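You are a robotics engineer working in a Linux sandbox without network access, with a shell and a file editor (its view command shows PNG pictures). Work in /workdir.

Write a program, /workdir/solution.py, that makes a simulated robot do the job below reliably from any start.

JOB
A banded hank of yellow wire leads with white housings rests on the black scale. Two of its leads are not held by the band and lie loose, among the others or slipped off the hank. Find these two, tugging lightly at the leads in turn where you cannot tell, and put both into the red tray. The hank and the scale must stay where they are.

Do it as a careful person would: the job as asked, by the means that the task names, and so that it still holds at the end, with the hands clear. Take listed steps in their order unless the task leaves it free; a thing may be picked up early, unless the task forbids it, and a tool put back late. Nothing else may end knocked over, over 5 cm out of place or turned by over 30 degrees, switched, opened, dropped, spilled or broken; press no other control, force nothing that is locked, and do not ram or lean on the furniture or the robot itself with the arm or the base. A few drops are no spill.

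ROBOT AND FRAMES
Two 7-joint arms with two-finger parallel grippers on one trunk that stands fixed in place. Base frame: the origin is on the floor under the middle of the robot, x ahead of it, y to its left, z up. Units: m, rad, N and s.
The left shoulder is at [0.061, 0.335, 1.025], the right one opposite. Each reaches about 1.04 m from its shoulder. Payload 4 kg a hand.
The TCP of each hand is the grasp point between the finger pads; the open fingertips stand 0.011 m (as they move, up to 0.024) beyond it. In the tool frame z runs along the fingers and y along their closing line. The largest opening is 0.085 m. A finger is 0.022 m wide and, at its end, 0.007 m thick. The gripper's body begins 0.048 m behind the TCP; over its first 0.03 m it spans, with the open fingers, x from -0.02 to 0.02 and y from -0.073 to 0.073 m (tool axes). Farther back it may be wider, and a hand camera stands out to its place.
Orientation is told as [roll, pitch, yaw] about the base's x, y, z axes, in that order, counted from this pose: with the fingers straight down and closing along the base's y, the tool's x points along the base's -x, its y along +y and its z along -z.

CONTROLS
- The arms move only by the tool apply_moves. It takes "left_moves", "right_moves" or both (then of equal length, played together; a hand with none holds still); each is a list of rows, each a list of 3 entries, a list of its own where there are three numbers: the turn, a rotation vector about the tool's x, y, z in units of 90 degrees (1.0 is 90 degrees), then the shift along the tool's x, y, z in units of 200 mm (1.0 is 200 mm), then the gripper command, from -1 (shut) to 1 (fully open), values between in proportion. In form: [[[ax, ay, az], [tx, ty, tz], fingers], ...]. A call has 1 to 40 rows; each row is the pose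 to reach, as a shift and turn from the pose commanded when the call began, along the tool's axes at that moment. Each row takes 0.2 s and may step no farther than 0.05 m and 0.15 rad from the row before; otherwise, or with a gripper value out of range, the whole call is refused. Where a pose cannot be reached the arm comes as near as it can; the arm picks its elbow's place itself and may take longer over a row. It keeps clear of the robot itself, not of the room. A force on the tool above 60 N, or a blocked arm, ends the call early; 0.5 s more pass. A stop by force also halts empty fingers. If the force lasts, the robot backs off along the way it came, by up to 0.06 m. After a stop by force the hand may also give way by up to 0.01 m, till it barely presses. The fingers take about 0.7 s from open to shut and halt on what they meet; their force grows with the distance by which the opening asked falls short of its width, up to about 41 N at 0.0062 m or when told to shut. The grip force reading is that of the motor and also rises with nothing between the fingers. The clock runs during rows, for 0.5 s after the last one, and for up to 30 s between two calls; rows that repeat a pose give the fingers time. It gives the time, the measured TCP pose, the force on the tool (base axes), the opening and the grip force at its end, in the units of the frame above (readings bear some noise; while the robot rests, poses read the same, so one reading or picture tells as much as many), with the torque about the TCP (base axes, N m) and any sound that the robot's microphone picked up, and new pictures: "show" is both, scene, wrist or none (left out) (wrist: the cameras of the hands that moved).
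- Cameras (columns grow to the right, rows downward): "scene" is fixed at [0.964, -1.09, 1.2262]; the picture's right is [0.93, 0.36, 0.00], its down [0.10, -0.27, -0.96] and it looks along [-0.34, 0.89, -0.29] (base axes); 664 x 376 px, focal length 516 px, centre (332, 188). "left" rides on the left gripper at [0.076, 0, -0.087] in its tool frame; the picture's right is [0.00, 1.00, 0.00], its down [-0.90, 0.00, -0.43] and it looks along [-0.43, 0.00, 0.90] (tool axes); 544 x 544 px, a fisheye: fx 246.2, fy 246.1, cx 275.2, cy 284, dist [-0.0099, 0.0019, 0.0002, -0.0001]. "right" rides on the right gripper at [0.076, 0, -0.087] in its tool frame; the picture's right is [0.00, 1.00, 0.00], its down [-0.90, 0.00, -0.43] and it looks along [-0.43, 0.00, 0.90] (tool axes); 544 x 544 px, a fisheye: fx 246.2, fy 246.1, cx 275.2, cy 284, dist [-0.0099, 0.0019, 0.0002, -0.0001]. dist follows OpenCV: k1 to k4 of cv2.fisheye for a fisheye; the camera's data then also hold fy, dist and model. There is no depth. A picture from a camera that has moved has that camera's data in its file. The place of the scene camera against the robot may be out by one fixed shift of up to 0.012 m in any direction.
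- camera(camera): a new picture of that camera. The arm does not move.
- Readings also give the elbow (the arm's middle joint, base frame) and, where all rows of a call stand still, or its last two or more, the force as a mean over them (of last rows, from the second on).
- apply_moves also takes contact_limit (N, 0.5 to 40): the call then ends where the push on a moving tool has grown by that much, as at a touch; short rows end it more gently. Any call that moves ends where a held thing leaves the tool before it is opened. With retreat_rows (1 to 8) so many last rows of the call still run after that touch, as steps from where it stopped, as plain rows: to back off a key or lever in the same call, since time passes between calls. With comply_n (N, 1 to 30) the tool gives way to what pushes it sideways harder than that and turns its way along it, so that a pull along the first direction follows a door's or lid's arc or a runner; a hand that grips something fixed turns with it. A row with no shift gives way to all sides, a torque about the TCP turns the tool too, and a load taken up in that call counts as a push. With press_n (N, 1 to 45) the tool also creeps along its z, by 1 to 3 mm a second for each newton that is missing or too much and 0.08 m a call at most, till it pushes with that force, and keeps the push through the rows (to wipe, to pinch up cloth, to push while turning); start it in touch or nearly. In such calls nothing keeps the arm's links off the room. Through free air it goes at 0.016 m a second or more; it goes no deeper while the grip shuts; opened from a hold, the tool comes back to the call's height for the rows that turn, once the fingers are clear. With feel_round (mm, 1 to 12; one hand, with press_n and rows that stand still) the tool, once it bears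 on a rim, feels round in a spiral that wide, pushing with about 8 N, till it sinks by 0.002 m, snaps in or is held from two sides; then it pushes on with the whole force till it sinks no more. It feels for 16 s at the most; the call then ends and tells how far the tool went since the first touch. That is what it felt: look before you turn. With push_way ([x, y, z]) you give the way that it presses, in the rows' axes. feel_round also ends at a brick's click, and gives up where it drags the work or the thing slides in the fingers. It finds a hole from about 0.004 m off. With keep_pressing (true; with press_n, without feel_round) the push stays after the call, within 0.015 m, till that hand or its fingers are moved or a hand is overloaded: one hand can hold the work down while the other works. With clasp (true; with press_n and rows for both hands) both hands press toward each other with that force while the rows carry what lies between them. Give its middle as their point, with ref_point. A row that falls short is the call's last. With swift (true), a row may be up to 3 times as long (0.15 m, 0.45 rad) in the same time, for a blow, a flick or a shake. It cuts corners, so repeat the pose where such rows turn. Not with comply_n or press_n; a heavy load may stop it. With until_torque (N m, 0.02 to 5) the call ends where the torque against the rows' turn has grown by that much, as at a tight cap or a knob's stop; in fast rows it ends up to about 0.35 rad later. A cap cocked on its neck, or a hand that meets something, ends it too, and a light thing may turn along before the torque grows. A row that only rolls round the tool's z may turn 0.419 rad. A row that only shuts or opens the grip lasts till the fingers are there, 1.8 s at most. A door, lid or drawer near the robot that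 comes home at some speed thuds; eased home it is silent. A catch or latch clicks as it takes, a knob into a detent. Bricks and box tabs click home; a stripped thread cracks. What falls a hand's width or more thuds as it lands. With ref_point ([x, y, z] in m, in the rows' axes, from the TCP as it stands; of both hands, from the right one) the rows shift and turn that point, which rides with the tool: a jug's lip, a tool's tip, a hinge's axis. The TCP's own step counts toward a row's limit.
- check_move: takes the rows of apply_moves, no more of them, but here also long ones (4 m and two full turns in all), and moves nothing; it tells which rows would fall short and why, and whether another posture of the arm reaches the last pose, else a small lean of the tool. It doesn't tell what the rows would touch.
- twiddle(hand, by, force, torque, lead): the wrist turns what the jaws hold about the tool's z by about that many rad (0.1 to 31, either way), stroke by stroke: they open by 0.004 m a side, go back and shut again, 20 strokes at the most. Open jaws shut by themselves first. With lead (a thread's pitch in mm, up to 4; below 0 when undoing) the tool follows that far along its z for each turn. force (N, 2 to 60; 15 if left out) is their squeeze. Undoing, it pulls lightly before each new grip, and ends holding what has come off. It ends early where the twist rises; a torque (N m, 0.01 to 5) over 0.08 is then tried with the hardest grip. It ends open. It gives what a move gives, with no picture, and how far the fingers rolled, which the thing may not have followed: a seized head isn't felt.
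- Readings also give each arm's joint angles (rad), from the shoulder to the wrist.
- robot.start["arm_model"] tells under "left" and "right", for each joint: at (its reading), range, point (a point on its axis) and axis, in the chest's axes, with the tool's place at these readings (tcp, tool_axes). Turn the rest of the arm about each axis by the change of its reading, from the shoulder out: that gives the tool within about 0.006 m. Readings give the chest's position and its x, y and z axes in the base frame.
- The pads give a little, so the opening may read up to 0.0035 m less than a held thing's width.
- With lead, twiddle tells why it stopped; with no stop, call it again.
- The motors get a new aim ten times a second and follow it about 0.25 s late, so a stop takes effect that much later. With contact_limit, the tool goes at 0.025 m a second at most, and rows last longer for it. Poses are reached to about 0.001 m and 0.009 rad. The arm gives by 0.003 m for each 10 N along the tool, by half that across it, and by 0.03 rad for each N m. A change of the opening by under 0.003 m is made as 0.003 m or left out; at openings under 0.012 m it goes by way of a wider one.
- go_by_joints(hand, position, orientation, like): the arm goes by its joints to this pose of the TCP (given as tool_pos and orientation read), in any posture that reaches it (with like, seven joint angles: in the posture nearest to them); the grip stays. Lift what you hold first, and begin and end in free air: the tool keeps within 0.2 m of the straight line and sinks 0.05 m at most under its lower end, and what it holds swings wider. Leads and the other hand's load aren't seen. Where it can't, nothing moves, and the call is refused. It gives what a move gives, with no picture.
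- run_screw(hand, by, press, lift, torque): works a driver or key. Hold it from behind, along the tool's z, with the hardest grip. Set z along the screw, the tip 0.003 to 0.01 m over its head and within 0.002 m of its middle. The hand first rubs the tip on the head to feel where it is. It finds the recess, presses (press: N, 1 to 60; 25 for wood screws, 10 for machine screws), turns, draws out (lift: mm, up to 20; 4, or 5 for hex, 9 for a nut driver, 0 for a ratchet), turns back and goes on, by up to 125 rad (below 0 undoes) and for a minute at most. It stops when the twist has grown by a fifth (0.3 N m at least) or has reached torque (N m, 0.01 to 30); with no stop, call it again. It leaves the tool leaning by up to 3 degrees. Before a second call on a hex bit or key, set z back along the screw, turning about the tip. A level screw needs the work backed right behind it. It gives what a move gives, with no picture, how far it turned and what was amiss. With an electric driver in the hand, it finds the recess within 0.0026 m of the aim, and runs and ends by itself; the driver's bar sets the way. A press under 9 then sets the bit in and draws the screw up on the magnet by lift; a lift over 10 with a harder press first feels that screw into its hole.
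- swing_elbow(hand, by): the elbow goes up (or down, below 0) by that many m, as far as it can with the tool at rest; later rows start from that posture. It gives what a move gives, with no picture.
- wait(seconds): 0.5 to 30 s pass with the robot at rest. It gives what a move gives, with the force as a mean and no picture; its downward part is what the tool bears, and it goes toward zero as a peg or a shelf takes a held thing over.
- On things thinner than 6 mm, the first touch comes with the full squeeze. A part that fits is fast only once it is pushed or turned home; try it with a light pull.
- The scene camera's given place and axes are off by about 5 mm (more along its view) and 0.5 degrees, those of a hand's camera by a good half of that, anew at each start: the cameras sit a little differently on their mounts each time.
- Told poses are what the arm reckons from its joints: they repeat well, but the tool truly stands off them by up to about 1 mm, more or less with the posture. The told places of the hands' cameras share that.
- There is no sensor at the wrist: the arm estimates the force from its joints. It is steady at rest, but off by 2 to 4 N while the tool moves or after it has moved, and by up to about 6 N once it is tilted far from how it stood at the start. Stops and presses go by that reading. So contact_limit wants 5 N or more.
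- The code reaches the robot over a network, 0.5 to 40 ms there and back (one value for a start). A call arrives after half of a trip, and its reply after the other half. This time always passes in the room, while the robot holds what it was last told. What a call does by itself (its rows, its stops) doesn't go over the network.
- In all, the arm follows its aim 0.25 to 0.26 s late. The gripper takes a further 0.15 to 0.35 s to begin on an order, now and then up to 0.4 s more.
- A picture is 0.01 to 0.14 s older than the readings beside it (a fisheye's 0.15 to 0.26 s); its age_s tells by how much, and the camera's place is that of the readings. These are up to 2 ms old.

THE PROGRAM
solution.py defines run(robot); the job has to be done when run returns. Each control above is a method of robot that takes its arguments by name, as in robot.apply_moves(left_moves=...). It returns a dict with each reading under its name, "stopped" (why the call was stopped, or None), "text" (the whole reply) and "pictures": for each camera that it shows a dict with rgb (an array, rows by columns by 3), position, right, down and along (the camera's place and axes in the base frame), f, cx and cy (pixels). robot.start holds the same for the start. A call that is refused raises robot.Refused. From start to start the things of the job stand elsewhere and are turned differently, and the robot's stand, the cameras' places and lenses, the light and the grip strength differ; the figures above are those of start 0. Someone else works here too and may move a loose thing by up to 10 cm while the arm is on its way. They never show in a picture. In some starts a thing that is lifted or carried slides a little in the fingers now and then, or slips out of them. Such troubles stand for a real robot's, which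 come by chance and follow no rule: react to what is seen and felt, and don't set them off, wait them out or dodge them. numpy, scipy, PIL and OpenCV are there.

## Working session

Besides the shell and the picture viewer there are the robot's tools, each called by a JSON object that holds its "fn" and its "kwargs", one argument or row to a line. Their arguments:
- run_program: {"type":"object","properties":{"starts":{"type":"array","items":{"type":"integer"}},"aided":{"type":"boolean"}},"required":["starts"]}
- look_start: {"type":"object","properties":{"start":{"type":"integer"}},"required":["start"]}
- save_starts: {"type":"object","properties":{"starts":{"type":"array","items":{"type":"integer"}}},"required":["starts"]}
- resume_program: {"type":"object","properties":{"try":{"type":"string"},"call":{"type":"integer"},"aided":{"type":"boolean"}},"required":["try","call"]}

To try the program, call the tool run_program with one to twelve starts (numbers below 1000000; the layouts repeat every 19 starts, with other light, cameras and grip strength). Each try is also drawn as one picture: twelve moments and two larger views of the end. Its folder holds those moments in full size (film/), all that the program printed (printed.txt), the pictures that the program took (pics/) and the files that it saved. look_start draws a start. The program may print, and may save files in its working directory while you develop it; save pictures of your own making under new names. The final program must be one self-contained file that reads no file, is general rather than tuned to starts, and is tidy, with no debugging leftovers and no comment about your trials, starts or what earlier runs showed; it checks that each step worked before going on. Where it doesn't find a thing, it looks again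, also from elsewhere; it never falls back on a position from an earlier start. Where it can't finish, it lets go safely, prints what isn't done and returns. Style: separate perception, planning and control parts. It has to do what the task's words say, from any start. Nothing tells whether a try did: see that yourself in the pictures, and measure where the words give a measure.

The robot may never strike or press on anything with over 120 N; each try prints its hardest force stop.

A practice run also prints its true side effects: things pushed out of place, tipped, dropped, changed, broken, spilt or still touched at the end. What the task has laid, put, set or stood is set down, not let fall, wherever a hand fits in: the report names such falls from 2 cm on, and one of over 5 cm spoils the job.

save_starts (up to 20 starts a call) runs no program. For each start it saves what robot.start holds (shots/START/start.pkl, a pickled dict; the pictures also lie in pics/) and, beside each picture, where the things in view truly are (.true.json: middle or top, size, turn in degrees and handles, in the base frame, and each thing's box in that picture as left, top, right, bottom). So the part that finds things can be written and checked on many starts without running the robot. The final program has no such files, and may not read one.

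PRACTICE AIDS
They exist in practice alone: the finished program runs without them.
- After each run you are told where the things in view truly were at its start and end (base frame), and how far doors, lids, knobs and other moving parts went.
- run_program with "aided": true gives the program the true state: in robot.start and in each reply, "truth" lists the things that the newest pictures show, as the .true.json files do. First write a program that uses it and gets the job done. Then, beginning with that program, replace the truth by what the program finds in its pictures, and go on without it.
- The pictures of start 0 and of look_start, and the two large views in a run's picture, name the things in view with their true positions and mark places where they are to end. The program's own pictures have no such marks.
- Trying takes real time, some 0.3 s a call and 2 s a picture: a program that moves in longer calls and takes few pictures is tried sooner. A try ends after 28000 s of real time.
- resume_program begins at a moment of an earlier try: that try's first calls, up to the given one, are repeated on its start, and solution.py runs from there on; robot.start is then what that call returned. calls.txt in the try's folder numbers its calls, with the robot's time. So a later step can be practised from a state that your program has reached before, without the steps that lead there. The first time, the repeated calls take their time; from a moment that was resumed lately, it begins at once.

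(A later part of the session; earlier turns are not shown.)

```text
lift 80.0 [0.6954, -0.1151, 0.8494] F [-0.5, 0.6, -0.5] open 0.0109 | flex[0.713, 0.126, 0.759]-112/83 rewo[0.756, 0.105, 0.763]-39/0 flex[0.712, -0.114, 0.828]-87/88 band[0.835, -0.15, 0.787]-90/0
carry 84.1 [0.7833, 0.0446, 0.8491] F [-2.6, -0.2, -1.9] open 0.0109 | flex[0.713, 0.126, 0.759]-112/83 rewo[0.756, 0.105, 0.763]-39/0 flex[0.782, 0.063, 0.829]27/87 band[0.835, -0.15, 0.787]-90/0
low 86.2 [0.7843, 0.0451, 0.8154] F [-1.4, -0.4, -0.7] open 0.0109 | flex[0.713, 0.126, 0.759]-112/83 rewo[0.756, 0.105, 0.763]-39/0 flex[0.783, 0.064, 0.795]28/87 band[0.835, -0.15, 0.787]-90/0
set 88.2 [0.7836, 0.0453, 0.7814] F [-1.8, -0.6, 3.1] open 0.0109 | flex[0.71, 0.12, 0.759]-19/90 rewo[0.753, 0.099, 0.763]-42/0 flex[0.782, 0.063, 0.761]28/88 band[0.835, -0.15, 0.787]-90/0
up 90.8 [0.7838, 0.0456, 0.8498] F [-1.7, 0.2, -1.4] open 0.0167 | flex[0.708, 0.119, 0.759]-54/90 rewo[0.751, 0.098, 0.763]-43/0 flex[0.781, 0.062, 0.76]29/87 band[0.835, -0.15, 0.787]-90/0
high 94.9 [0.6532, -0.0801, 0.9149] F [-0.9, -0.3, -0.2] open 0.0167 | flex[0.708, 0.119, 0.759]-54/90 rewo[0.751, 0.098, 0.763]-43/0 flex[0.781, 0.062, 0.76]29/87 band[0.835, -0.15, 0.787]-90/0

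start 3: the program ran to its end; ended at 93 s after 49 calls; force stops 0; side effects: none; picture: runs/006_start3/film.png
truly, at the start (base frame, m): flexible wire lead middle [0.722, -0.139, 0.792], turned -38.0 degrees; rework tray middle [0.73, 0.103, 0.763], turned -96.0 degrees; flexible wire lead middle [0.674, -0.064, 0.788], turned -87.0 degrees; banded lead hank middle [0.785, -0.1, 0.787], turned -90.0 degrees; parts scale middle [0.75, -0.11, 0.759], turned -90.0 degrees; parts scale tare button middle [0.664, -0.165, 0.769], slid to -0.0 (shut 0.0, open 0.002)
truly, at the end (base frame, m): flexible wire lead middle [0.725, 0.113, 0.759], turned 7.0 degrees; rework tray middle [0.715, 0.161, 0.763], turned -97.0 degrees; flexible wire lead middle [0.695, 0.116, 0.758], turned -24.0 degrees; banded lead hank middle [0.785, -0.099, 0.787], turned -91.0 degrees; parts scale middle [0.75, -0.11, 0.759], turned -90.0 degrees; parts scale tare button middle [0.664, -0.165, 0.769], slid to -0.0 (shut 0.0, open 0.002); pass tray middle [0.853, 0.153, 0.763], turned -90.0 degrees; checker test key middle [0.938, 0.015, 0.794], slid to -0.0 (shut 0.0, open 0.003); checker power switch middle [0.938, 0.053, 0.791], turned to -12.0 degrees (shut -12.0, open 12.0); clip checker middle [0.965, 0.015, 0.778], turned -90.0 degrees
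truly, parts that move: parts scale tare button slides from 0 (shut) to 2 (open) mm: -0 at the start, -0 to -0 on the way, -0 at the end; checker power switch turns from -12 (shut) to 12 (open) degrees: -12 at the start, -12 to -12 on the way, -12 at the end; checker test key slides from 0 (shut) to 3 (open) mm: -0 at the start, -0 to -0 on the way, -0 at the end
48.9 [0.7266, 0.0956, 0.7811] F [-0.2, -0.9, 0.3] open 0.0109 | flex[0.728, 0.113, 0.759]10/91 rewo[0.717, 0.161, 0.763]-96/0 flex[0.674, -0.064, 0.788]-87/88 band[0.785, -0.1, 0.787]-90/0
up 51.7 [0.7269, 0.0965, 0.8514] F [-0.8, 0.1, -1.2] open 0.0168 | flex[0.73, 0.113, 0.759]9/93 rewo[0.718, 0.161, 0.763]-95/0 flex[0.674, -0.064, 0.788]-87/88 band[0.785, -0.1, 0.787]-90/0
high 55.5 [0.6034, -0.0298, 0.9152] F [0.7, 0.9, 0.0] open 0.0168 | flex[0.73, 0.113, 0.759]9/93 rewo[0.718, 0.161, 0.763]-95/0 flex[0.674, -0.064, 0.788]-87/88 band[0.785, -0.1, 0.787]-90/0
hover 74.9 [0.6568, -0.0654, 0.8393] F [-1.2, -0.7, 0.6] open 0.0179 | flex[0.73, 0.113, 0.759]9/93 rewo[0.718, 0.161, 0.763]-95/0 flex[0.674, -0.064, 0.788]-87/88 band[0.785, -0.1, 0.787]-90/0
down 76.8 [0.6568, -0.066, 0.8092] F [-1.1, 0.7, -0.4] open 0.0179 | flex[0.73, 0.113, 0.759]9/93 rewo[0.718, 0.161, 0.763]-95/0 flex[0.674, -0.064, 0.788]-87/88 band[0.785, -0.1, 0.787]-90/0
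shut 78.1 [0.6571, -0.064, 0.8095] F [-1.7, -1.5, 0.4] open 0.0109 | flex[0.73, 0.113, 0.759]9/93 rewo[0.718, 0.161, 0.763]-95/0 flex[0.673, -0.063, 0.788]-86/87 band[0.785, -0.099, 0.787]-91/0
tug 79.4 [0.6497, -0.0658, 0.812] F [-0.7, -1.4, -0.1] open 0.0109 | flex[0.73, 0.113, 0.759]9/93 rewo[0.718, 0.161, 0.763]-95/0 flex[0.666, -0.065, 0.79]-86/87 band[0.785, -0.099, 0.787]-91/0
lift 81.0 [0.6453, -0.065, 0.8493] F [-2.0, -0.7, -0.1] open 0.0109 | flex[0.73, 0.113, 0.759]9/93 rewo[0.718, 0.161, 0.763]-95/0 flex[0.661, -0.064, 0.827]-86/87 band[0.785, -0.099, 0.787]-91/0
carry 83.5 [0.6914, 0.1011, 0.8502] F [-2.1, 0.1, 0.1] open 0.0109 | flex[0.73, 0.113, 0.759]9/93 rewo[0.718, 0.161, 0.763]-95/0 flex[0.698, 0.116, 0.827]-24/91 band[0.785, -0.099, 0.787]-91/0
low 85.7 [0.6917, 0.1007, 0.8145] F [-1.1, 0.0, -0.5] open 0.0109 | flex[0.73, 0.113, 0.759]9/93 rewo[0.718, 0.161, 0.763]-95/0 flex[0.698, 0.116, 0.791]-24/91 band[0.785, -0.099, 0.787]-91/0
set 87.5 [0.6911, 0.1004, 0.7816] F [0.3, 0.1, 2.0] open 0.0109 | flex[0.729, 0.113, 0.759]9/93 rewo[0.717, 0.161, 0.763]-96/0 flex[0.698, 0.115, 0.758]-24/91 band[0.785, -0.099, 0.787]-91/0
up 90.4 [0.6918, 0.1005, 0.8512] F [0.1, -0.6, -0.7] open 0.0168 | flex[0.725, 0.113, 0.759]7/93 rewo[0.715, 0.161, 0.763]-97/0 flex[0.695, 0.116, 0.758]-24/91 band[0.785, -0.099, 0.787]-91/0
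high 93.2 [0.6024, -0.0296, 0.9149] F [0.2, 0.3, -0.5] open 0.0168 | flex[0.725, 0.113, 0.759]7/93 rewo[0.715, 0.161, 0.763]-97/0 flex[0.695, 0.116, 0.758]-24/91 band[0.785, -0.099, 0.787]-91/0

start 4: the program ran to its end; ended at 92 s after 50 calls; force stops 0; side effects: none; picture: runs/006_start4/film.png
truly, at the start (base frame, m): flexible wire lead middle [0.772, -0.139, 0.792], turned -38.0 degrees; rework tray middle [0.754, 0.068, 0.763], turned 153.0 degrees; flexible wire lead middle [0.724, -0.064, 0.788], turned -87.0 degrees; banded lead hank middle [0.835, -0.1, 0.787], turned -90.0 degrees; parts scale middle [0.8, -0.11, 0.759], turned -90.0 degrees; parts scale tare button middle [0.714, -0.165, 0.769], slid to -0.0 (shut 0.0, open 0.002)
truly, at the end (base frame, m): flexible wire lead middle [0.703, 0.073, 0.759], turned -98.0 degrees; rework tray middle [0.751, 0.066, 0.763], turned 155.0 degrees; flexible wire lead middle [0.715, 0.098, 0.759], turned -133.0 degrees; banded lead hank middle [0.835, -0.1, 0.787], turned -90.0 degrees; parts scale middle [0.8, -0.11, 0.759], turned -90.0 degrees; parts scale tare button middle [0.714, -0.165, 0.769], slid to -0.0 (shut 0.0, open 0.002); pass tray middle [0.903, 0.153, 0.763], turned -90.0 degrees; checker test key middle [0.988, 0.015, 0.794], slid to -0.0 (shut 0.0, open 0.003); checker power switch middle [0.988, 0.053, 0.791], turned to -12.0 degrees (shut -12.0, open 12.0); clip checker middle [1.015, 0.015, 0.778], turned -90.0 degrees
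truly, parts that move: parts scale tare button slides from 0 (shut) to 2 (open) mm: -0 at the start, -0 to -0 on the way, -0 at the end; checker test key slides from 0 (shut) to 3 (open) mm: -0 at the start, -0 to -0 on the way, -0 at the end; checker power switch turns from -12 (shut) to 12 (open) degrees: -12 at the start, -12 to -12 on the way, -12 at the end
0.7815] F [1.0, -1.0, 0.5] open 0.0109 | flex[0.706, 0.075, 0.759]-98/87 rewo[0.753, 0.067, 0.763]153/0 flex[0.724, -0.065, 0.788]-87/88 band[0.835, -0.1, 0.787]-90/0
up 52.1 [0.6886, 0.0775, 0.8515] F [-0.3, -1.4, 0.1] open 0.0166 | flex[0.705, 0.073, 0.759]-97/87 rewo[0.752, 0.064, 0.763]155/0 flex[0.724, -0.065, 0.788]-87/88 band[0.835, -0.1, 0.787]-90/0
high 53.9 [0.6527, -0.03, 0.9139] F [1.0, -0.2, 0.3] open 0.0166 | flex[0.705, 0.073, 0.759]-97/87 rewo[0.752, 0.064, 0.763]155/0 flex[0.724, -0.065, 0.788]-87/88 band[0.835, -0.1, 0.787]-90/0
hover 73.7 [0.7064, -0.0663, 0.8386] F [0.7, -0.2, -1.3] open 0.0179 | flex[0.705, 0.073, 0.759]-97/87 rewo[0.752, 0.064, 0.763]155/0 flex[0.724, -0.065, 0.788]-87/88 band[0.835, -0.1, 0.787]-90/0
down 75.4 [0.7067, -0.0663, 0.8084] F [-0.1, -0.1, 0.4] open 0.0179 | flex[0.705, 0.073, 0.759]-97/87 rewo[0.752, 0.064, 0.763]155/0 flex[0.724, -0.065, 0.788]-87/88 band[0.835, -0.1, 0.787]-90/0
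shut 76.8 [0.7075, -0.0655, 0.8098] F [0.0, -0.2, -0.4] open 0.0109 | flex[0.705, 0.073, 0.759]-97/87 rewo[0.752, 0.064, 0.763]155/0 flex[0.724, -0.065, 0.788]-87/88 band[0.835, -0.1, 0.787]-90/0
tug 78.1 [0.6992, -0.0663, 0.8118] F [0.1, -0.7, -0.2] open 0.0109 | flex[0.705, 0.073, 0.759]-97/87 rewo[0.752, 0.064, 0.763]155/0 flex[0.715, -0.065, 0.79]-87/88 band[0.835, -0.1, 0.787]-90/0
lift 79.7 [0.6946, -0.0662, 0.8495] F [1.6, 0.1, -0.2] open 0.0109 | flex[0.705, 0.073, 0.759]-97/87 rewo[0.752, 0.064, 0.763]155/0 flex[0.711, -0.065, 0.828]-87/88 band[0.835, -0.1, 0.787]-90/0
carry 82.4 [0.7025, 0.1066, 0.8498] F [0.5, -1.2, -0.4] open 0.0109 | flex[0.705, 0.073, 0.759]-97/87 rewo[0.752, 0.064, 0.763]155/0 flex[0.717, 0.099, 0.829]-132/88 band[0.835, -0.1, 0.787]-90/0
low 84.5 [0.7017, 0.1057, 0.8155] F [0.1, -1.6, -0.1] open 0.0109 | flex[0.705, 0.073, 0.759]-97/87 rewo[0.752, 0.064, 0.763]155/0 flex[0.717, 0.098, 0.794]-132/88 band[0.835, -0.1, 0.787]-90/0
set 86.5 [0.7021, 0.1055, 0.7815] F [0.4, -0.9, 3.0] open 0.0109 | flex[0.705, 0.073, 0.758]-98/87 rewo[0.752, 0.065, 0.763]155/0 flex[0.717, 0.097, 0.76]-132/87 band[0.835, -0.1, 0.787]-90/0
up 89.3 [0.7011, 0.1055, 0.8503] F [1.0, 0.6, -0.9] open 0.0166 | flex[0.703, 0.073, 0.759]-98/87 rewo[0.751, 0.066, 0.763]155/0 flex[0.715, 0.098, 0.759]-133/86 band[0.835, -0.1, 0.787]-90/0
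high 91.5 [0.6528, -0.0296, 0.9149] F [1.2, -0.4, 1.0] open 0.0166 | flex[0.703, 0.073, 0.759]-98/87 rewo[0.751, 0.066, 0.763]155/0 flex[0.715, 0.098, 0.759]-133/86 band[0.835, -0.1, 0.787]-90/0

start 5: the program ran to its end; ended at 92 s after 49 calls; force stops 0; side effects: none; picture: runs/006_start5/film.png
truly, at the start (base frame, m): flexible wire lead middle [0.722, -0.139, 0.792], turned -38.0 degrees; rework tray middle [0.629, 0.082, 0.763], turned -132.0 degrees; flexible wire lead middle [0.674, -0.064, 0.788], turned -87.0 degrees; banded lead hank middle [0.785, -0.1, 0.787], turned -90.0 degrees; parts scale middle [0.75, -0.11, 0.759], turned -90.0 degrees; parts scale tare button middle [0.664, -0.165, 0.769], slid to -0.0 (shut 0.0, open 0.002)
truly, at the end (base frame, m): flexible wire lead middle [0.609, 0.039, 0.759], turned -24.0 degrees; rework tray middle [0.629, 0.082, 0.763], turned -133.0 degrees; flexible wire lead middle [0.587, 0.056, 0.759], turned -60.0 degrees; banded lead hank middle [0.786, -0.1, 0.787], turned -90.0 degrees; parts scale middle [0.75, -0.11, 0.759], turned -90.0 degrees; parts scale tare button middle [0.664, -0.165, 0.769], slid to -0.0 (shut 0.0, open 0.002); pass tray middle [0.853, 0.153, 0.763], turned -90.0 degrees; checker test key middle [0.938, 0.015, 0.794], slid to -0.0 (shut 0.0, open 0.003); checker power switch middle [0.938, 0.053, 0.791], turned to -12.0 degrees (shut -12.0, open 12.0); clip checker middle [0.965, 0.015, 0.778], turned -90.0 degrees
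truly, parts that move: parts scale tare button slides from 0 (shut) to 2 (open) mm: -0 at the start, -0 to -0 on the way, -0 at the end; checker power switch turns from -12 (shut) to 12 (open) degrees: -12 at the start, -12 to -12 on the way, -12 at the end; checker test key slides from 0 (shut) to 3 (open) mm: -0 at the start, -0 to -0 on the way, -0 at the end
16, 0.7804] F [0.4, -0.2, 0.6] open 0.0108 | flex[0.61, 0.038, 0.759]-23/87 rewo[0.629, 0.081, 0.763]-132/0 flex[0.674, -0.064, 0.788]-87/88 band[0.785, -0.1, 0.787]-90/0
up 52.4 [0.6028, 0.022, 0.8516] F [-0.4, -0.2, -1.0] open 0.0167 | flex[0.612, 0.037, 0.759]-22/87 rewo[0.631, 0.08, 0.763]-131/0 flex[0.674, -0.064, 0.788]-87/88 band[0.785, -0.1, 0.787]-90/0
high 55.1 [0.604, -0.0305, 0.9136] F [-0.6, 0.2, 0.5] open 0.0167 | flex[0.612, 0.037, 0.759]-22/87 rewo[0.631, 0.08, 0.763]-131/0 flex[0.674, -0.064, 0.788]-87/88 band[0.785, -0.1, 0.787]-90/0
hover 74.5 [0.6569, -0.0642, 0.8395] F [-1.0, 0.2, -1.2] open 0.0185 | flex[0.612, 0.037, 0.759]-22/87 rewo[0.631, 0.08, 0.763]-131/0 flex[0.674, -0.064, 0.788]-87/88 band[0.785, -0.1, 0.787]-90/0
down 76.5 [0.6563, -0.065, 0.8088] F [-2.1, 1.0, 0.0] open 0.0185 | flex[0.612, 0.037, 0.759]-22/87 rewo[0.631, 0.08, 0.763]-131/0 flex[0.674, -0.064, 0.788]-87/88 band[0.785, -0.1, 0.787]-90/0
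shut 77.8 [0.6571, -0.0646, 0.8092] F [-1.8, 1.1, 0.8] open 0.0108 | flex[0.612, 0.037, 0.759]-22/87 rewo[0.631, 0.08, 0.763]-131/0 flex[0.674, -0.064, 0.788]-87/87 band[0.786, -0.1, 0.787]-90/0
tug 79.2 [0.6499, -0.0651, 0.8117] F [-1.3, -1.3, 0.9] open 0.0108 | flex[0.612, 0.037, 0.759]-22/87 rewo[0.631, 0.08, 0.763]-131/0 flex[0.666, -0.064, 0.791]-86/88 band[0.786, -0.1, 0.787]-90/0
lift 80.7 [0.6448, -0.0662, 0.8499] F [-1.0, -0.6, -1.5] open 0.0108 | flex[0.612, 0.037, 0.759]-22/87 rewo[0.631, 0.08, 0.763]-131/0 flex[0.661, -0.065, 0.829]-87/88 band[0.786, -0.1, 0.787]-90/0
carry 82.9 [0.5742, 0.047, 0.8498] F [-0.6, 0.4, 0.4] open 0.0108 | flex[0.612, 0.037, 0.759]-22/87 rewo[0.631, 0.08, 0.763]-131/0 flex[0.588, 0.055, 0.829]-60/88 band[0.786, -0.1, 0.787]-90/0
low 85.0 [0.5736, 0.0471, 0.8146] F [-1.6, 0.4, 0.7] open 0.0108 | flex[0.612, 0.037, 0.759]-22/87 rewo[0.631, 0.08, 0.763]-131/0 flex[0.588, 0.055, 0.794]-60/88 band[0.786, -0.1, 0.787]-90/0
set 86.9 [0.5735, 0.0471, 0.7808] F [-0.2, 0.7, 2.4] open 0.0108 | flex[0.611, 0.037, 0.759]-23/87 rewo[0.63, 0.08, 0.763]-131/0 flex[0.588, 0.055, 0.76]-60/88 band[0.786, -0.1, 0.787]-90/0
up 90.0 [0.5743, 0.0471, 0.8519] F [0.2, 1.3, -1.4] open 0.0165 | flex[0.609, 0.039, 0.759]-24/87 rewo[0.629, 0.082, 0.763]-133/0 flex[0.587, 0.056, 0.759]-60/87 band[0.786, -0.1, 0.787]-90/0
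high 91.9 [0.6022, -0.0309, 0.9134] F [-1.0, -0.7, -1.5] open 0.0165 | flex[0.609, 0.039, 0.759]-24/87 rewo[0.629, 0.082, 0.763]-133/0 flex[0.587, 0.056, 0.759]-60/87 band[0.786, -0.1, 0.787]-90/0

start 6: the program ran to its end; ended at 91 s after 49 calls; force stops 0; side effects: none; picture: runs/006_start6/film.png
truly, at the start (base frame, m): flexible wire lead middle [0.722, -0.139, 0.792], turned -38.0 degrees; rework tray middle [0.631, 0.105, 0.763], turned -124.0 degrees; flexible wire lead middle [0.674, -0.064, 0.788], turned -87.0 degrees; banded lead hank middle [0.785, -0.1, 0.787], turned -90.0 degrees; parts scale middle [0.75, -0.11, 0.759], turned -90.0 degrees; parts scale tare button middle [0.664, -0.165, 0.769], slid to -0.0 (shut 0.0, open 0.002)
truly, at the end (base frame, m): flexible wire lead middle [0.615, 0.059, 0.759], turned -16.0 degrees; rework tray middle [0.631, 0.105, 0.763], turned -124.0 degrees; flexible wire lead middle [0.594, 0.073, 0.759], turned -50.0 degrees; banded lead hank middle [0.785, -0.1, 0.787], turned -90.0 degrees; parts scale middle [0.75, -0.11, 0.759], turned -90.0 degrees; parts scale tare button middle [0.664, -0.165, 0.769], slid to -0.0 (shut 0.0, open 0.002); pass tray middle [0.853, 0.153, 0.763], turned -90.0 degrees; checker test key middle [0.938, 0.015, 0.794], slid to -0.0 (shut 0.0, open 0.003); checker power switch middle [0.938, 0.053, 0.791], turned to -12.0 degrees (shut -12.0, open 12.0); clip checker middle [0.965, 0.015, 0.778], turned -90.0 degrees
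truly, parts that move: parts scale tare button slides from 0 (shut) to 2 (open) mm: -0 at the start, -0 to -0 on the way, -0 at the end; checker power switch turns from -12 (shut) to 12 (open) degrees: -12 at the start, -12 to -12 on the way, -12 at the end; checker test key slides from 0 (shut) to 3 (open) mm: -0 at the start, -0 to -0 on the way, -0 at the end
0.7813] F [0.8, -0.9, 1.7] open 0.0109 | flex[0.618, 0.057, 0.759]-14/87 rewo[0.632, 0.104, 0.763]-124/0 flex[0.674, -0.064, 0.788]-87/88 band[0.785, -0.1, 0.787]-90/0
up 51.3 [0.6142, 0.0413, 0.8515] F [1.6, -0.5, 1.1] open 0.0169 | flex[0.619, 0.056, 0.759]-14/87 rewo[0.634, 0.103, 0.763]-122/0 flex[0.674, -0.064, 0.788]-87/88 band[0.785, -0.1, 0.787]-90/0
high 54.4 [0.6031, -0.0307, 0.9137] F [0.9, -1.6, 1.5] open 0.0169 | flex[0.619, 0.056, 0.759]-14/87 rewo[0.634, 0.103, 0.763]-122/0 flex[0.674, -0.064, 0.788]-87/88 band[0.785, -0.1, 0.787]-90/0
hover 73.9 [0.6565, -0.0649, 0.8395] F [1.7, 0.0, -0.8] open 0.0179 | flex[0.619, 0.056, 0.759]-14/87 rewo[0.634, 0.103, 0.763]-122/0 flex[0.674, -0.064, 0.788]-87/88 band[0.785, -0.1, 0.787]-90/0
down 75.7 [0.657, -0.0654, 0.8097] F [2.0, -0.2, 1.2] open 0.0179 | flex[0.619, 0.056, 0.759]-14/87 rewo[0.634, 0.103, 0.763]-122/0 flex[0.674, -0.064, 0.788]-87/88 band[0.785, -0.1, 0.787]-90/0
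shut 77.0 [0.6568, -0.0648, 0.8096] F [1.6, 0.2, 0.3] open 0.0109 | flex[0.619, 0.056, 0.759]-14/87 rewo[0.634, 0.103, 0.763]-122/0 flex[0.674, -0.065, 0.788]-87/88 band[0.785, -0.1, 0.787]-90/0
tug 78.1 [0.6502, -0.0652, 0.8116] F [2.6, -0.9, 1.1] open 0.0109 | flex[0.619, 0.056, 0.759]-14/87 rewo[0.634, 0.103, 0.763]-122/0 flex[0.667, -0.065, 0.79]-87/88 band[0.785, -0.1, 0.787]-90/0
lift 79.6 [0.6444, -0.0661, 0.8496] F [1.6, -1.8, -0.8] open 0.0109 | flex[0.619, 0.056, 0.759]-14/87 rewo[0.634, 0.103, 0.763]-122/0 flex[0.661, -0.066, 0.828]-86/88 band[0.785, -0.1, 0.787]-90/0
carry 82.0 [0.5835, 0.0618, 0.8501] F [1.2, 0.3, 0.3] open 0.0109 | flex[0.619, 0.056, 0.759]-14/87 rewo[0.634, 0.103, 0.763]-122/0 flex[0.597, 0.072, 0.829]-51/88 band[0.785, -0.1, 0.787]-90/0
low 84.1 [0.583, 0.0617, 0.8155] F [1.3, -0.3, 0.6] open 0.0109 | flex[0.619, 0.056, 0.759]-14/87 rewo[0.634, 0.103, 0.763]-122/0 flex[0.596, 0.071, 0.794]-51/88 band[0.785, -0.1, 0.787]-90/0
set 86.1 [0.5834, 0.0615, 0.7806] F [2.1, -0.8, 3.2] open 0.0109 | flex[0.619, 0.056, 0.759]-14/87 rewo[0.634, 0.103, 0.763]-122/0 flex[0.596, 0.072, 0.759]-51/88 band[0.785, -0.1, 0.787]-90/0
up 88.9 [0.5825, 0.0618, 0.8504] F [1.8, -0.8, 1.4] open 0.0169 | flex[0.615, 0.059, 0.759]-16/87 rewo[0.631, 0.105, 0.763]-124/0 flex[0.594, 0.073, 0.759]-50/87 band[0.785, -0.1, 0.787]-90/0
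high 91.1 [0.6032, -0.0305, 0.9152] F [0.7, 0.0, 1.8] open 0.0169 | flex[0.615, 0.059, 0.759]-16/87 rewo[0.631, 0.105, 0.763]-124/0 flex[0.594, 0.073, 0.759]-50/87 band[0.785, -0.1, 0.787]-90/0

start 7: the program ran to its end; ended at 93 s after 49 calls; force stops 0; side effects: none; picture: runs/006_start7/film.png
truly, at the start (base frame, m): flexible wire lead middle [0.722, -0.089, 0.792], turned -38.0 degrees; rework tray middle [0.598, 0.183, 0.763], turned -107.0 degrees; flexible wire lead middle [0.674, -0.014, 0.788], turned -87.0 degrees; banded lead hank middle [0.785, -0.05, 0.787], turned -90.0 degrees; parts scale middle [0.75, -0.06, 0.759], turned -90.0 degrees; parts scale tare button middle [0.664, -0.115, 0.769], slid to -0.0 (shut 0.0, open 0.002)
truly, at the end (base frame, m): flexible wire lead middle [0.596, 0.135, 0.759], turned 0.0 degrees; rework tray middle [0.597, 0.182, 0.763], turned -108.0 degrees; flexible wire lead middle [0.571, 0.143, 0.759], turned -35.0 degrees; banded lead hank middle [0.785, -0.05, 0.787], turned -90.0 degrees; parts scale middle [0.75, -0.06, 0.759], turned -90.0 degrees; parts scale tare button middle [0.664, -0.115, 0.769], slid to -0.0 (shut 0.0, open 0.002); pass tray middle [0.853, 0.203, 0.763], turned -90.0 degrees; checker test key middle [0.938, 0.065, 0.794], slid to -0.0 (shut 0.0, open 0.003); checker power switch middle [0.938, 0.103, 0.791], turned to -12.0 degrees (shut -12.0, open 12.0); clip checker middle [0.965, 0.065, 0.778], turned -90.0 degrees
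truly, parts that move: parts scale tare button slides from 0 (shut) to 2 (open) mm: -0 at the start, -0 to -0 on the way, -0 at the end; checker test key slides from 0 (shut) to 3 (open) mm: -0 at the start, -0 to -0 on the way, -0 at the end; checker power switch turns from -12 (shut) to 12 (open) degrees: -12 at the start, -12 to -12 on the way, -12 at the end
75, 0.7808] F [-0.2, -0.7, -2.0] open 0.0108 | flex[0.599, 0.135, 0.759]2/87 rewo[0.599, 0.183, 0.763]-107/0 flex[0.674, -0.014, 0.788]-87/88 band[0.785, -0.05, 0.787]-90/0
up 51.9 [0.6002, 0.1174, 0.8512] F [1.0, -1.0, -2.0] open 0.0167 | flex[0.601, 0.134, 0.759]3/87 rewo[0.601, 0.182, 0.763]-105/0 flex[0.674, -0.014, 0.788]-87/88 band[0.785, -0.05, 0.787]-90/0
high 55.5 [0.6033, 0.0195, 0.9139] F [-0.1, -1.2, -0.8] open 0.0167 | flex[0.601, 0.134, 0.759]3/87 rewo[0.601, 0.182, 0.763]-105/0 flex[0.674, -0.014, 0.788]-87/88 band[0.785, -0.05, 0.787]-90/0
hover 75.1 [0.6571, -0.0151, 0.8398] F [0.7, -1.8, -1.9] open 0.018 | flex[0.601, 0.134, 0.759]3/87 rewo[0.601, 0.182, 0.763]-105/0 flex[0.674, -0.014, 0.788]-87/88 band[0.785, -0.05, 0.787]-90/0
down 77.0 [0.6579, -0.0147, 0.8091] F [0.7, -1.5, -1.6] open 0.018 | flex[0.601, 0.134, 0.759]3/87 rewo[0.601, 0.182, 0.763]-105/0 flex[0.674, -0.014, 0.788]-87/88 band[0.785, -0.05, 0.787]-90/0
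shut 78.4 [0.6563, -0.0148, 0.8094] F [1.3, -1.4, -2.7] open 0.0108 | flex[0.601, 0.134, 0.759]3/87 rewo[0.601, 0.182, 0.763]-105/0 flex[0.674, -0.013, 0.788]-87/88 band[0.785, -0.05, 0.787]-90/0
tug 79.5 [0.6502, -0.0156, 0.8121] F [1.4, -1.3, -2.2] open 0.0108 | flex[0.601, 0.134, 0.759]3/87 rewo[0.601, 0.182, 0.763]-105/0 flex[0.667, -0.014, 0.791]-88/88 band[0.785, -0.05, 0.787]-90/0
lift 81.1 [0.6454, -0.0151, 0.8491] F [0.7, -1.6, -1.6] open 0.0108 | flex[0.601, 0.134, 0.759]3/87 rewo[0.601, 0.182, 0.763]-105/0 flex[0.662, -0.013, 0.828]-88/88 band[0.785, -0.05, 0.787]-90/0
carry 83.8 [0.5641, 0.1272, 0.8504] F [1.3, -0.3, -2.8] open 0.0108 | flex[0.601, 0.134, 0.759]3/87 rewo[0.601, 0.182, 0.763]-105/0 flex[0.573, 0.142, 0.829]-34/88 band[0.785, -0.05, 0.787]-90/0
low 86.0 [0.5634, 0.1269, 0.8144] F [0.5, -0.7, -2.1] open 0.0108 | flex[0.601, 0.134, 0.759]3/87 rewo[0.601, 0.182, 0.763]-105/0 flex[0.573, 0.142, 0.793]-34/88 band[0.785, -0.05, 0.787]-90/0
set 87.8 [0.5645, 0.127, 0.7808] F [0.3, -0.6, -1.5] open 0.0108 | flex[0.6, 0.134, 0.759]2/87 rewo[0.6, 0.182, 0.763]-106/0 flex[0.573, 0.142, 0.76]-34/88 band[0.785, -0.05, 0.787]-90/0
up 90.5 [0.5647, 0.1268, 0.851] F [0.8, -0.3, -2.3] open 0.0167 | flex[0.596, 0.135, 0.759]0/87 rewo[0.597, 0.182, 0.763]-108/0 flex[0.571, 0.143, 0.759]-35/87 band[0.785, -0.05, 0.787]-90/0
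high 93.1 [0.6029, 0.0203, 0.9142] F [0.6, -0.4, -1.0] open 0.0167 | flex[0.596, 0.135, 0.759]0/87 rewo[0.597, 0.182, 0.763]-108/0 flex[0.571, 0.143, 0.759]-35/87 band[0.785, -0.05, 0.787]-90/0

start 8: the program ran to its end; ended at 93 s after 49 calls; force stops 0; side effects: none; picture: runs/006_start8/film.png
truly, at the start (base frame, m): flexible wire lead middle [0.722, -0.139, 0.792], turned -38.0 degrees; rework tray middle [0.634, 0.129, 0.763], turned -27.0 degrees; flexible wire lead middle [0.674, -0.064, 0.788], turned -87.0 degrees; banded lead hank middle [0.785, -0.1, 0.787], turned -90.0 degrees; parts scale middle [0.75, -0.11, 0.759], turned -90.0 degrees; parts scale tare button middle [0.664, -0.165, 0.769], slid to -0.0 (shut 0.0, open 0.002); pass tray middle [0.853, 0.153, 0.763], turned -90.0 degrees
truly, at the end (base frame, m): flexible wire lead middle [0.585, 0.137, 0.759], turned -101.0 degrees; rework tray middle [0.634, 0.128, 0.763], turned -27.0 degrees; flexible wire lead middle [0.599, 0.16, 0.76], turned -137.0 degrees; banded lead hank middle [0.785, -0.1, 0.787], turned -92.0 degrees; parts scale middle [0.75, -0.11, 0.759], turned -90.0 degrees; parts scale tare button middle [0.664, -0.165, 0.769], slid to -0.0 (shut 0.0, open 0.002); pass tray middle [0.853, 0.153, 0.763], turned -90.0 degrees; checker test key middle [0.938, 0.015, 0.794], slid to -0.0 (shut 0.0, open 0.003); checker power switch middle [0.938, 0.053, 0.791], turned to -12.0 degrees (shut -12.0, open 12.0); clip checker middle [0.965, 0.015, 0.778], turned -90.0 degrees
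truly, parts that move: parts scale tare button slides from 0 (shut) to 2 (open) mm: -0 at the start, -0 to -0 on the way, -0 at the end; checker power switch turns from -12 (shut) to 12 (open) degrees: -12 at the start, -12 to -12 on the way, -12 at the end; checker test key slides from 0 (shut) to 3 (open) mm: -0 at the start, -0 to -0 on the way, -0 at the end
3, 0.1384, 0.781] F [-0.1, 0.6, 0.4] open 0.0108 | flex[0.585, 0.136, 0.76]-99/87 rewo[0.634, 0.128, 0.763]-27/0 flex[0.674, -0.064, 0.788]-87/88 band[0.785, -0.1, 0.787]-90/0
up 52.6 [0.5684, 0.138, 0.8514] F [0.0, -0.4, -1.5] open 0.0168 | flex[0.584, 0.134, 0.759]-98/87 rewo[0.633, 0.125, 0.763]-25/0 flex[0.674, -0.064, 0.788]-87/88 band[0.785, -0.1, 0.787]-90/0
high 54.6 [0.6018, -0.0306, 0.9135] F [0.3, -0.7, 0.9] open 0.0168 | flex[0.584, 0.134, 0.759]-98/87 rewo[0.633, 0.125, 0.763]-25/0 flex[0.674, -0.064, 0.788]-87/88 band[0.785, -0.1, 0.787]-90/0
hover 74.2 [0.6571, -0.0662, 0.8388] F [0.1, 0.4, 0.0] open 0.0175 | flex[0.584, 0.134, 0.759]-98/87 rewo[0.633, 0.125, 0.763]-25/0 flex[0.674, -0.064, 0.788]-87/88 band[0.785, -0.1, 0.787]-90/0
down 76.2 [0.6566, -0.0653, 0.8086] F [-1.1, -0.5, 0.3] open 0.0175 | flex[0.584, 0.134, 0.759]-98/87 rewo[0.633, 0.125, 0.763]-25/0 flex[0.674, -0.064, 0.788]-87/88 band[0.785, -0.1, 0.787]-90/0
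shut 77.5 [0.657, -0.0639, 0.8097] F [-1.6, 0.3, -0.1] open 0.0108 | flex[0.584, 0.134, 0.759]-98/87 rewo[0.633, 0.125, 0.763]-25/0 flex[0.674, -0.063, 0.788]-88/88 band[0.785, -0.1, 0.787]-92/0
tug 78.8 [0.6501, -0.0653, 0.8122] F [-0.5, 0.8, 0.0] open 0.0108 | flex[0.584, 0.134, 0.759]-98/87 rewo[0.633, 0.125, 0.763]-25/0 flex[0.667, -0.064, 0.791]-88/88 band[0.785, -0.1, 0.787]-92/0
lift 80.4 [0.6449, -0.0654, 0.8492] F [0.2, -0.4, 0.2] open 0.0108 | flex[0.584, 0.134, 0.759]-98/87 rewo[0.633, 0.125, 0.763]-25/0 flex[0.662, -0.065, 0.828]-88/88 band[0.785, -0.1, 0.787]-92/0
carry 83.8 [0.5838, 0.1693, 0.8497] F [0.1, 0.5, -0.5] open 0.0108 | flex[0.584, 0.134, 0.759]-98/87 rewo[0.633, 0.125, 0.763]-25/0 flex[0.597, 0.159, 0.828]-134/88 band[0.785, -0.1, 0.787]-92/0
low 85.9 [0.5853, 0.1697, 0.8152] F [0.2, 0.3, 0.5] open 0.0108 | flex[0.584, 0.134, 0.759]-98/87 rewo[0.633, 0.125, 0.763]-25/0 flex[0.598, 0.159, 0.794]-134/88 band[0.785, -0.1, 0.787]-92/0
set 87.8 [0.5852, 0.1695, 0.781] F [0.8, -1.3, 0.6] open 0.0108 | flex[0.584, 0.134, 0.759]-98/87 rewo[0.633, 0.126, 0.763]-25/0 flex[0.598, 0.159, 0.759]-134/88 band[0.785, -0.1, 0.787]-92/0
up 90.5 [0.5851, 0.17, 0.851] F [0.4, -0.9, 0.1] open 0.0168 | flex[0.585, 0.137, 0.759]-101/88 rewo[0.634, 0.128, 0.763]-27/0 flex[0.599, 0.16, 0.76]-137/89 band[0.785, -0.1, 0.787]-92/0
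high 92.8 [0.6018, -0.0296, 0.9153] F [-0.7, 0.9, -0.1] open 0.0168 | flex[0.585, 0.137, 0.759]-101/88 rewo[0.634, 0.128, 0.763]-27/0 flex[0.599, 0.16, 0.76]-137/89 band[0.785, -0.1, 0.787]-92/0

start 9: the program ran to its end; ended at 93 s after 50 calls; force stops 0; side effects: none; picture: runs/006_start9/film.png
truly, at the start (base frame, m): flexible wire lead middle [0.772, -0.138, 0.792], turned -38.0 degrees; rework tray middle [0.711, 0.078, 0.763], turned 163.0 degrees; flexible wire lead middle [0.724, -0.064, 0.788], turned -87.0 degrees; banded lead hank middle [0.835, -0.099, 0.787], turned -90.0 degrees; parts scale middle [0.8, -0.11, 0.759], turned -90.0 degrees; parts scale tare button middle [0.714, -0.165, 0.769], slid to -0.0 (shut 0.0, open 0.002)
truly, at the end (base frame, m): flexible wire lead middle [0.66, 0.077, 0.759], turned -88.0 degrees; rework tray middle [0.71, 0.078, 0.763], turned 164.0 degrees; flexible wire lead middle [0.668, 0.105, 0.759], turned -124.0 degrees; banded lead hank middle [0.834, -0.103, 0.787], turned -91.0 degrees; parts scale middle [0.8, -0.11, 0.759], turned -90.0 degrees; parts scale tare button middle [0.714, -0.165, 0.769], slid to -0.0 (shut 0.0, open 0.002); pass tray middle [0.903, 0.153, 0.763], turned -90.0 degrees; checker test key middle [0.988, 0.015, 0.794], slid to -0.0 (shut 0.0, open 0.003); checker power switch middle [0.988, 0.053, 0.791], turned to -12.0 degrees (shut -12.0, open 12.0); clip checker middle [1.015, 0.015, 0.778], turned -90.0 degrees
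truly, parts that move: parts scale tare button slides from 0 (shut) to 2 (open) mm: -0 at the start, -0 to -0 on the way, -0 at the end; checker test key slides from 0 (shut) to 3 (open) mm: -0 at the start, -0 to -0 on the way, -0 at the end; checker power switch turns from -12 (shut) to 12 (open) degrees: -12 at the start, -12 to -12 on the way, -12 at the end
56, 0.0754, 0.781] F [0.7, -0.2, 0.4] open 0.0108 | flex[0.661, 0.077, 0.76]-88/85 rewo[0.711, 0.077, 0.763]164/0 flex[0.723, -0.066, 0.788]-88/88 band[0.834, -0.103, 0.787]-91/0
up 54.2 [0.6456, 0.0758, 0.8514] F [1.7, 0.3, 0.2] open 0.0168 | flex[0.66, 0.074, 0.759]-87/85 rewo[0.71, 0.075, 0.763]165/0 flex[0.723, -0.066, 0.788]-88/88 band[0.834, -0.103, 0.787]-91/0
high 55.9 [0.6522, -0.0305, 0.9149] F [1.6, 0.6, -0.2] open 0.0168 | flex[0.66, 0.074, 0.759]-87/85 rewo[0.71, 0.075, 0.763]165/0 flex[0.723, -0.066, 0.788]-88/88 band[0.834, -0.103, 0.787]-91/0
hover 75.3 [0.7064, -0.0662, 0.8395] F [1.0, 1.3, -0.7] open 0.0181 | flex[0.66, 0.074, 0.759]-87/85 rewo[0.71, 0.075, 0.763]165/0 flex[0.723, -0.066, 0.788]-88/88 band[0.834, -0.103, 0.787]-91/0
down 77.1 [0.706, -0.0674, 0.8086] F [1.8, 0.2, 0.7] open 0.0181 | flex[0.66, 0.074, 0.759]-87/85 rewo[0.71, 0.075, 0.763]165/0 flex[0.723, -0.066, 0.788]-88/88 band[0.834, -0.103, 0.787]-91/0
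shut 78.4 [0.7065, -0.0661, 0.8097] F [1.4, 0.3, 0.0] open 0.0108 | flex[0.66, 0.074, 0.759]-87/85 rewo[0.71, 0.075, 0.763]165/0 flex[0.723, -0.065, 0.789]-89/87 band[0.834, -0.103, 0.787]-91/0
tug 79.8 [0.6977, -0.067, 0.8116] F [1.2, 1.0, 0.5] open 0.0108 | flex[0.66, 0.074, 0.759]-87/85 rewo[0.71, 0.075, 0.763]165/0 flex[0.714, -0.066, 0.791]-89/87 band[0.834, -0.103, 0.787]-91/0
lift 81.3 [0.6951, -0.0669, 0.8497] F [1.1, 0.0, -1.1] open 0.0108 | flex[0.66, 0.074, 0.759]-87/85 rewo[0.71, 0.075, 0.763]165/0 flex[0.711, -0.066, 0.829]-88/87 band[0.834, -0.103, 0.787]-91/0
carry 84.1 [0.6545, 0.1102, 0.8499] F [1.5, -0.6, -0.7] open 0.0108 | flex[0.66, 0.074, 0.759]-87/85 rewo[0.71, 0.075, 0.763]165/0 flex[0.668, 0.102, 0.829]-124/87 band[0.834, -0.103, 0.787]-91/0
low 86.2 [0.6553, 0.1105, 0.815] F [1.6, -0.8, -0.3] open 0.0108 | flex[0.66, 0.074, 0.759]-87/85 rewo[0.71, 0.075, 0.763]165/0 flex[0.669, 0.102, 0.794]-124/87 band[0.834, -0.103, 0.787]-91/0
set 88.1 [0.6543, 0.1106, 0.7816] F [1.6, 0.7, 0.7] open 0.0108 | flex[0.66, 0.074, 0.759]-87/85 rewo[0.71, 0.076, 0.763]165/0 flex[0.668, 0.103, 0.761]-124/87 band[0.834, -0.103, 0.787]-91/0
up 91.0 [0.6546, 0.1113, 0.8513] F [1.4, 0.2, 0.0] open 0.0168 | flex[0.66, 0.077, 0.759]-88/85 rewo[0.71, 0.078, 0.763]164/0 flex[0.668, 0.105, 0.759]-124/85 band[0.834, -0.103, 0.787]-91/0
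high 93.0 [0.6526, -0.03, 0.9151] F [1.9, 0.1, -0.7] open 0.0168 | flex[0.66, 0.077, 0.759]-88/85 rewo[0.71, 0.078, 0.763]164/0 flex[0.668, 0.105, 0.759]-124/85 band[0.834, -0.103, 0.787]-91/0

start 10: the program ran to its end; ended at 93 s after 50 calls; force stops 0; side effects: none; picture: runs/006_start10/film.png
truly, at the start (base frame, m): flexible wire lead middle [0.772, -0.139, 0.792], turned -38.0 degrees; rework tray middle [0.703, 0.11, 0.763], turned 164.0 degrees; flexible wire lead middle [0.724, -0.064, 0.788], turned -87.0 degrees; banded lead hank middle [0.835, -0.1, 0.787], turned -90.0 degrees; parts scale middle [0.8, -0.11, 0.759], turned -90.0 degrees; parts scale tare button middle [0.714, -0.165, 0.769], slid to -0.0 (shut 0.0, open 0.002)
truly, at the end (base frame, m): flexible wire lead middle [0.654, 0.107, 0.759], turned -87.0 degrees; rework tray middle [0.702, 0.108, 0.763], turned 165.0 degrees; flexible wire lead middle [0.661, 0.134, 0.759], turned -123.0 degrees; banded lead hank middle [0.835, -0.1, 0.787], turned -90.0 degrees; parts scale middle [0.8, -0.11, 0.759], turned -90.0 degrees; parts scale tare button middle [0.714, -0.165, 0.769], slid to -0.0 (shut 0.0, open 0.002); pass tray middle [0.903, 0.153, 0.763], turned -90.0 degrees; checker test key middle [0.988, 0.015, 0.794], slid to -0.0 (shut 0.0, open 0.003); checker power switch middle [0.988, 0.053, 0.791], turned to -12.0 degrees (shut -12.0, open 12.0); clip checker middle [1.015, 0.015, 0.778], turned -90.0 degrees
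truly, parts that move: parts scale tare button slides from 0 (shut) to 2 (open) mm: -0 at the start, -0 to -0 on the way, -0 at the end; checker test key slides from 0 (shut) to 3 (open) mm: -0 at the start, -0 to -0 on the way, -0 at the end; checker power switch turns from -12 (shut) to 12 (open) degrees: -12 at the start, -12 to -12 on the way, -12 at the end
, 0.7807] F [1.1, 0.3, 1.4] open 0.0108 | flex[0.654, 0.107, 0.759]-87/87 rewo[0.702, 0.109, 0.763]164/0 flex[0.724, -0.064, 0.788]-87/88 band[0.835, -0.1, 0.787]-90/0
up 54.0 [0.6373, 0.1065, 0.8511] F [-0.2, -0.8, 2.2] open 0.0168 | flex[0.654, 0.105, 0.759]-85/87 rewo[0.702, 0.106, 0.763]166/0 flex[0.724, -0.064, 0.788]-87/88 band[0.835, -0.1, 0.787]-90/0
high 55.8 [0.6525, -0.0303, 0.9136] F [-0.2, 0.8, -0.9] open 0.0168 | flex[0.654, 0.105, 0.759]-85/87 rewo[0.702, 0.106, 0.763]166/0 flex[0.724, -0.064, 0.788]-87/88 band[0.835, -0.1, 0.787]-90/0
hover 75.3 [0.707, -0.0649, 0.8384] F [-0.4, -0.3, 0.8] open 0.0183 | flex[0.654, 0.105, 0.759]-85/87 rewo[0.702, 0.106, 0.763]166/0 flex[0.724, -0.064, 0.788]-87/88 band[0.835, -0.1, 0.787]-90/0
down 77.1 [0.7067, -0.0656, 0.8088] F [1.2, -0.4, 0.9] open 0.0183 | flex[0.654, 0.105, 0.759]-85/87 rewo[0.702, 0.106, 0.763]166/0 flex[0.724, -0.064, 0.788]-87/88 band[0.835, -0.1, 0.787]-90/0
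shut 78.4 [0.7072, -0.0652, 0.8092] F [-0.5, -0.3, 2.1] open 0.0108 | flex[0.654, 0.105, 0.759]-85/87 rewo[0.702, 0.106, 0.763]166/0 flex[0.724, -0.064, 0.788]-87/88 band[0.835, -0.1, 0.787]-90/0
tug 79.8 [0.6993, -0.0647, 0.8117] F [0.4, -1.5, 1.5] open 0.0108 | flex[0.654, 0.105, 0.759]-85/87 rewo[0.702, 0.106, 0.763]166/0 flex[0.716, -0.064, 0.791]-87/87 band[0.835, -0.1, 0.787]-90/0
lift 81.5 [0.695, -0.0658, 0.8489] F [-2.0, -0.1, -0.3] open 0.0108 | flex[0.654, 0.105, 0.759]-85/87 rewo[0.702, 0.106, 0.763]166/0 flex[0.712, -0.065, 0.828]-88/88 band[0.835, -0.1, 0.787]-90/0
carry 84.4 [0.6452, 0.1401, 0.851] F [0.4, -1.3, -0.2] open 0.0108 | flex[0.654, 0.105, 0.759]-85/87 rewo[0.702, 0.106, 0.763]166/0 flex[0.66, 0.133, 0.83]-122/87 band[0.835, -0.1, 0.787]-90/0
low 86.6 [0.6455, 0.1395, 0.8151] F [0.1, -1.7, 0.6] open 0.0108 | flex[0.654, 0.105, 0.759]-85/87 rewo[0.702, 0.106, 0.763]166/0 flex[0.661, 0.133, 0.794]-122/88 band[0.835, -0.1, 0.787]-90/0
set 88.5 [0.6457, 0.1394, 0.7805] F [1.8, -1.5, 0.6] open 0.0108 | flex[0.653, 0.105, 0.758]-86/88 rewo[0.702, 0.106, 0.763]166/0 flex[0.661, 0.132, 0.76]-122/88 band[0.835, -0.1, 0.787]-90/0
up 91.4 [0.6457, 0.1398, 0.8506] F [0.4, -0.8, 2.2] open 0.0168 | flex[0.654, 0.107, 0.759]-87/88 rewo[0.702, 0.108, 0.763]165/0 flex[0.661, 0.134, 0.759]-123/87 band[0.835, -0.1, 0.787]-90/0
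high 93.4 [0.6531, -0.0302, 0.9148] F [-1.8, -1.0, 1.0] open 0.0168 | flex[0.654, 0.107, 0.759]-87/88 rewo[0.702, 0.108, 0.763]165/0 flex[0.661, 0.134, 0.759]-123/87 band[0.835, -0.1, 0.787]-90/0

start 17: the program ran to its end; ended at 93 s after 50 calls; force stops 0; side effects: none; picture: runs/006_start17/film.png
truly, at the start (base frame, m): flexible wire lead middle [0.772, -0.088, 0.792], turned -38.0 degrees; rework tray middle [0.726, 0.13, 0.763], turned -144.0 degrees; flexible wire lead middle [0.724, -0.014, 0.788], turned -87.0 degrees; banded lead hank middle [0.835, -0.049, 0.787], turned -90.0 degrees; parts scale middle [0.8, -0.06, 0.759], turned -90.0 degrees; parts scale tare button middle [0.714, -0.115, 0.769], slid to -0.0 (shut 0.0, open 0.002)
truly, at the end (base frame, m): flexible wire lead middle [0.696, 0.091, 0.758], turned -36.0 degrees; rework tray middle [0.726, 0.13, 0.763], turned -144.0 degrees; flexible wire lead middle [0.679, 0.114, 0.759], turned -71.0 degrees; banded lead hank middle [0.835, -0.05, 0.787], turned -91.0 degrees; parts scale middle [0.8, -0.06, 0.759], turned -90.0 degrees; parts scale tare button middle [0.714, -0.115, 0.769], slid to -0.0 (shut 0.0, open 0.002); pass tray middle [0.903, 0.203, 0.763], turned -90.0 degrees; checker test key middle [0.988, 0.065, 0.794], slid to -0.0 (shut 0.0, open 0.003); checker power switch middle [0.988, 0.103, 0.791], turned to -12.0 degrees (shut -12.0, open 12.0); clip checker middle [1.015, 0.065, 0.778], turned -90.0 degrees
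truly, parts that move: parts scale tare button slides from 0 (shut) to 2 (open) mm: -0 at the start, -0 to -0 on the way, -0 at the end; checker test key slides from 0 (shut) to 3 (open) mm: -0 at the start, -0 to -0 on the way, -0 at the end; checker power switch turns from -12 (shut) to 12 (open) degrees: -12 at the start, -12 to -12 on the way, -12 at the end
5] F [1.2, 1.4, 0.0] open 0.0108 | flex[0.698, 0.09, 0.759]-35/87 rewo[0.726, 0.129, 0.763]-143/0 flex[0.724, -0.013, 0.788]-88/88 band[0.835, -0.05, 0.787]-91/0
up 53.2 [0.6878, 0.0757, 0.8512] F [-0.1, 1.4, 0.3] open 0.0167 | flex[0.699, 0.088, 0.759]-34/87 rewo[0.728, 0.128, 0.763]-142/0 flex[0.724, -0.013, 0.788]-88/88 band[0.835, -0.05, 0.787]-91/0
high 55.7 [0.6539, 0.0205, 0.9146] F [2.3, -0.9, 0.4] open 0.0167 | flex[0.699, 0.088, 0.759]-34/87 rewo[0.728, 0.128, 0.763]-142/0 flex[0.724, -0.013, 0.788]-88/88 band[0.835, -0.05, 0.787]-91/0
hover 76.7 [0.7063, -0.0127, 0.8397] F [0.5, 1.5, -0.6] open 0.0177 | flex[0.699, 0.088, 0.759]-34/87 rewo[0.728, 0.128, 0.763]-142/0 flex[0.724, -0.013, 0.788]-88/88 band[0.835, -0.05, 0.787]-91/0
down 78.6 [0.7065, -0.0138, 0.809] F [1.1, 0.1, 1.3] open 0.0177 | flex[0.699, 0.088, 0.759]-34/87 rewo[0.728, 0.128, 0.763]-142/0 flex[0.724, -0.013, 0.788]-88/88 band[0.835, -0.05, 0.787]-91/0
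shut 79.9 [0.7072, -0.0136, 0.8098] F [-0.3, 1.3, 0.4] open 0.0108 | flex[0.699, 0.088, 0.759]-34/87 rewo[0.728, 0.128, 0.763]-142/0 flex[0.724, -0.013, 0.788]-88/88 band[0.835, -0.05, 0.787]-91/0
tug 81.2 [0.7, -0.0135, 0.8115] F [0.2, -0.1, -0.7] open 0.0108 | flex[0.699, 0.088, 0.759]-34/87 rewo[0.728, 0.128, 0.763]-142/0 flex[0.717, -0.013, 0.79]-88/88 band[0.835, -0.05, 0.787]-91/0
lift 82.8 [0.6945, -0.0139, 0.8499] F [1.7, 2.5, -0.7] open 0.0108 | flex[0.699, 0.088, 0.759]-34/87 rewo[0.728, 0.128, 0.763]-142/0 flex[0.711, -0.014, 0.828]-88/88 band[0.835, -0.05, 0.787]-91/0
carry 84.9 [0.667, 0.1065, 0.8507] F [1.3, -0.1, 1.0] open 0.0108 | flex[0.699, 0.088, 0.759]-34/87 rewo[0.728, 0.128, 0.763]-142/0 flex[0.683, 0.112, 0.829]-71/88 band[0.835, -0.05, 0.787]-91/0
low 87.0 [0.666, 0.1065, 0.8144] F [-0.8, -0.3, 1.5] open 0.0108 | flex[0.699, 0.088, 0.759]-34/87 rewo[0.728, 0.128, 0.763]-142/0 flex[0.682, 0.112, 0.793]-71/88 band[0.835, -0.05, 0.787]-91/0
set 88.9 [0.6653, 0.106, 0.7808] F [0.2, -0.6, 1.2] open 0.0108 | flex[0.699, 0.088, 0.758]-34/88 rewo[0.727, 0.128, 0.763]-142/0 flex[0.681, 0.111, 0.759]-71/88 band[0.835, -0.05, 0.787]-91/0
up 91.8 [0.6656, 0.1061, 0.8513] F [-0.3, 0.0, -0.3] open 0.0167 | flex[0.696, 0.091, 0.758]-36/88 rewo[0.726, 0.13, 0.763]-144/0 flex[0.679, 0.114, 0.759]-71/88 band[0.835, -0.05, 0.787]-91/0
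high 93.3 [0.652, 0.0205, 0.9145] F [-0.4, 2.4, 0.7] open 0.0167 | flex[0.696, 0.091, 0.758]-36/88 rewo[0.726, 0.13, 0.763]-144/0 flex[0.679, 0.114, 0.759]-71/88 band[0.835, -0.05, 0.787]-91/0
```

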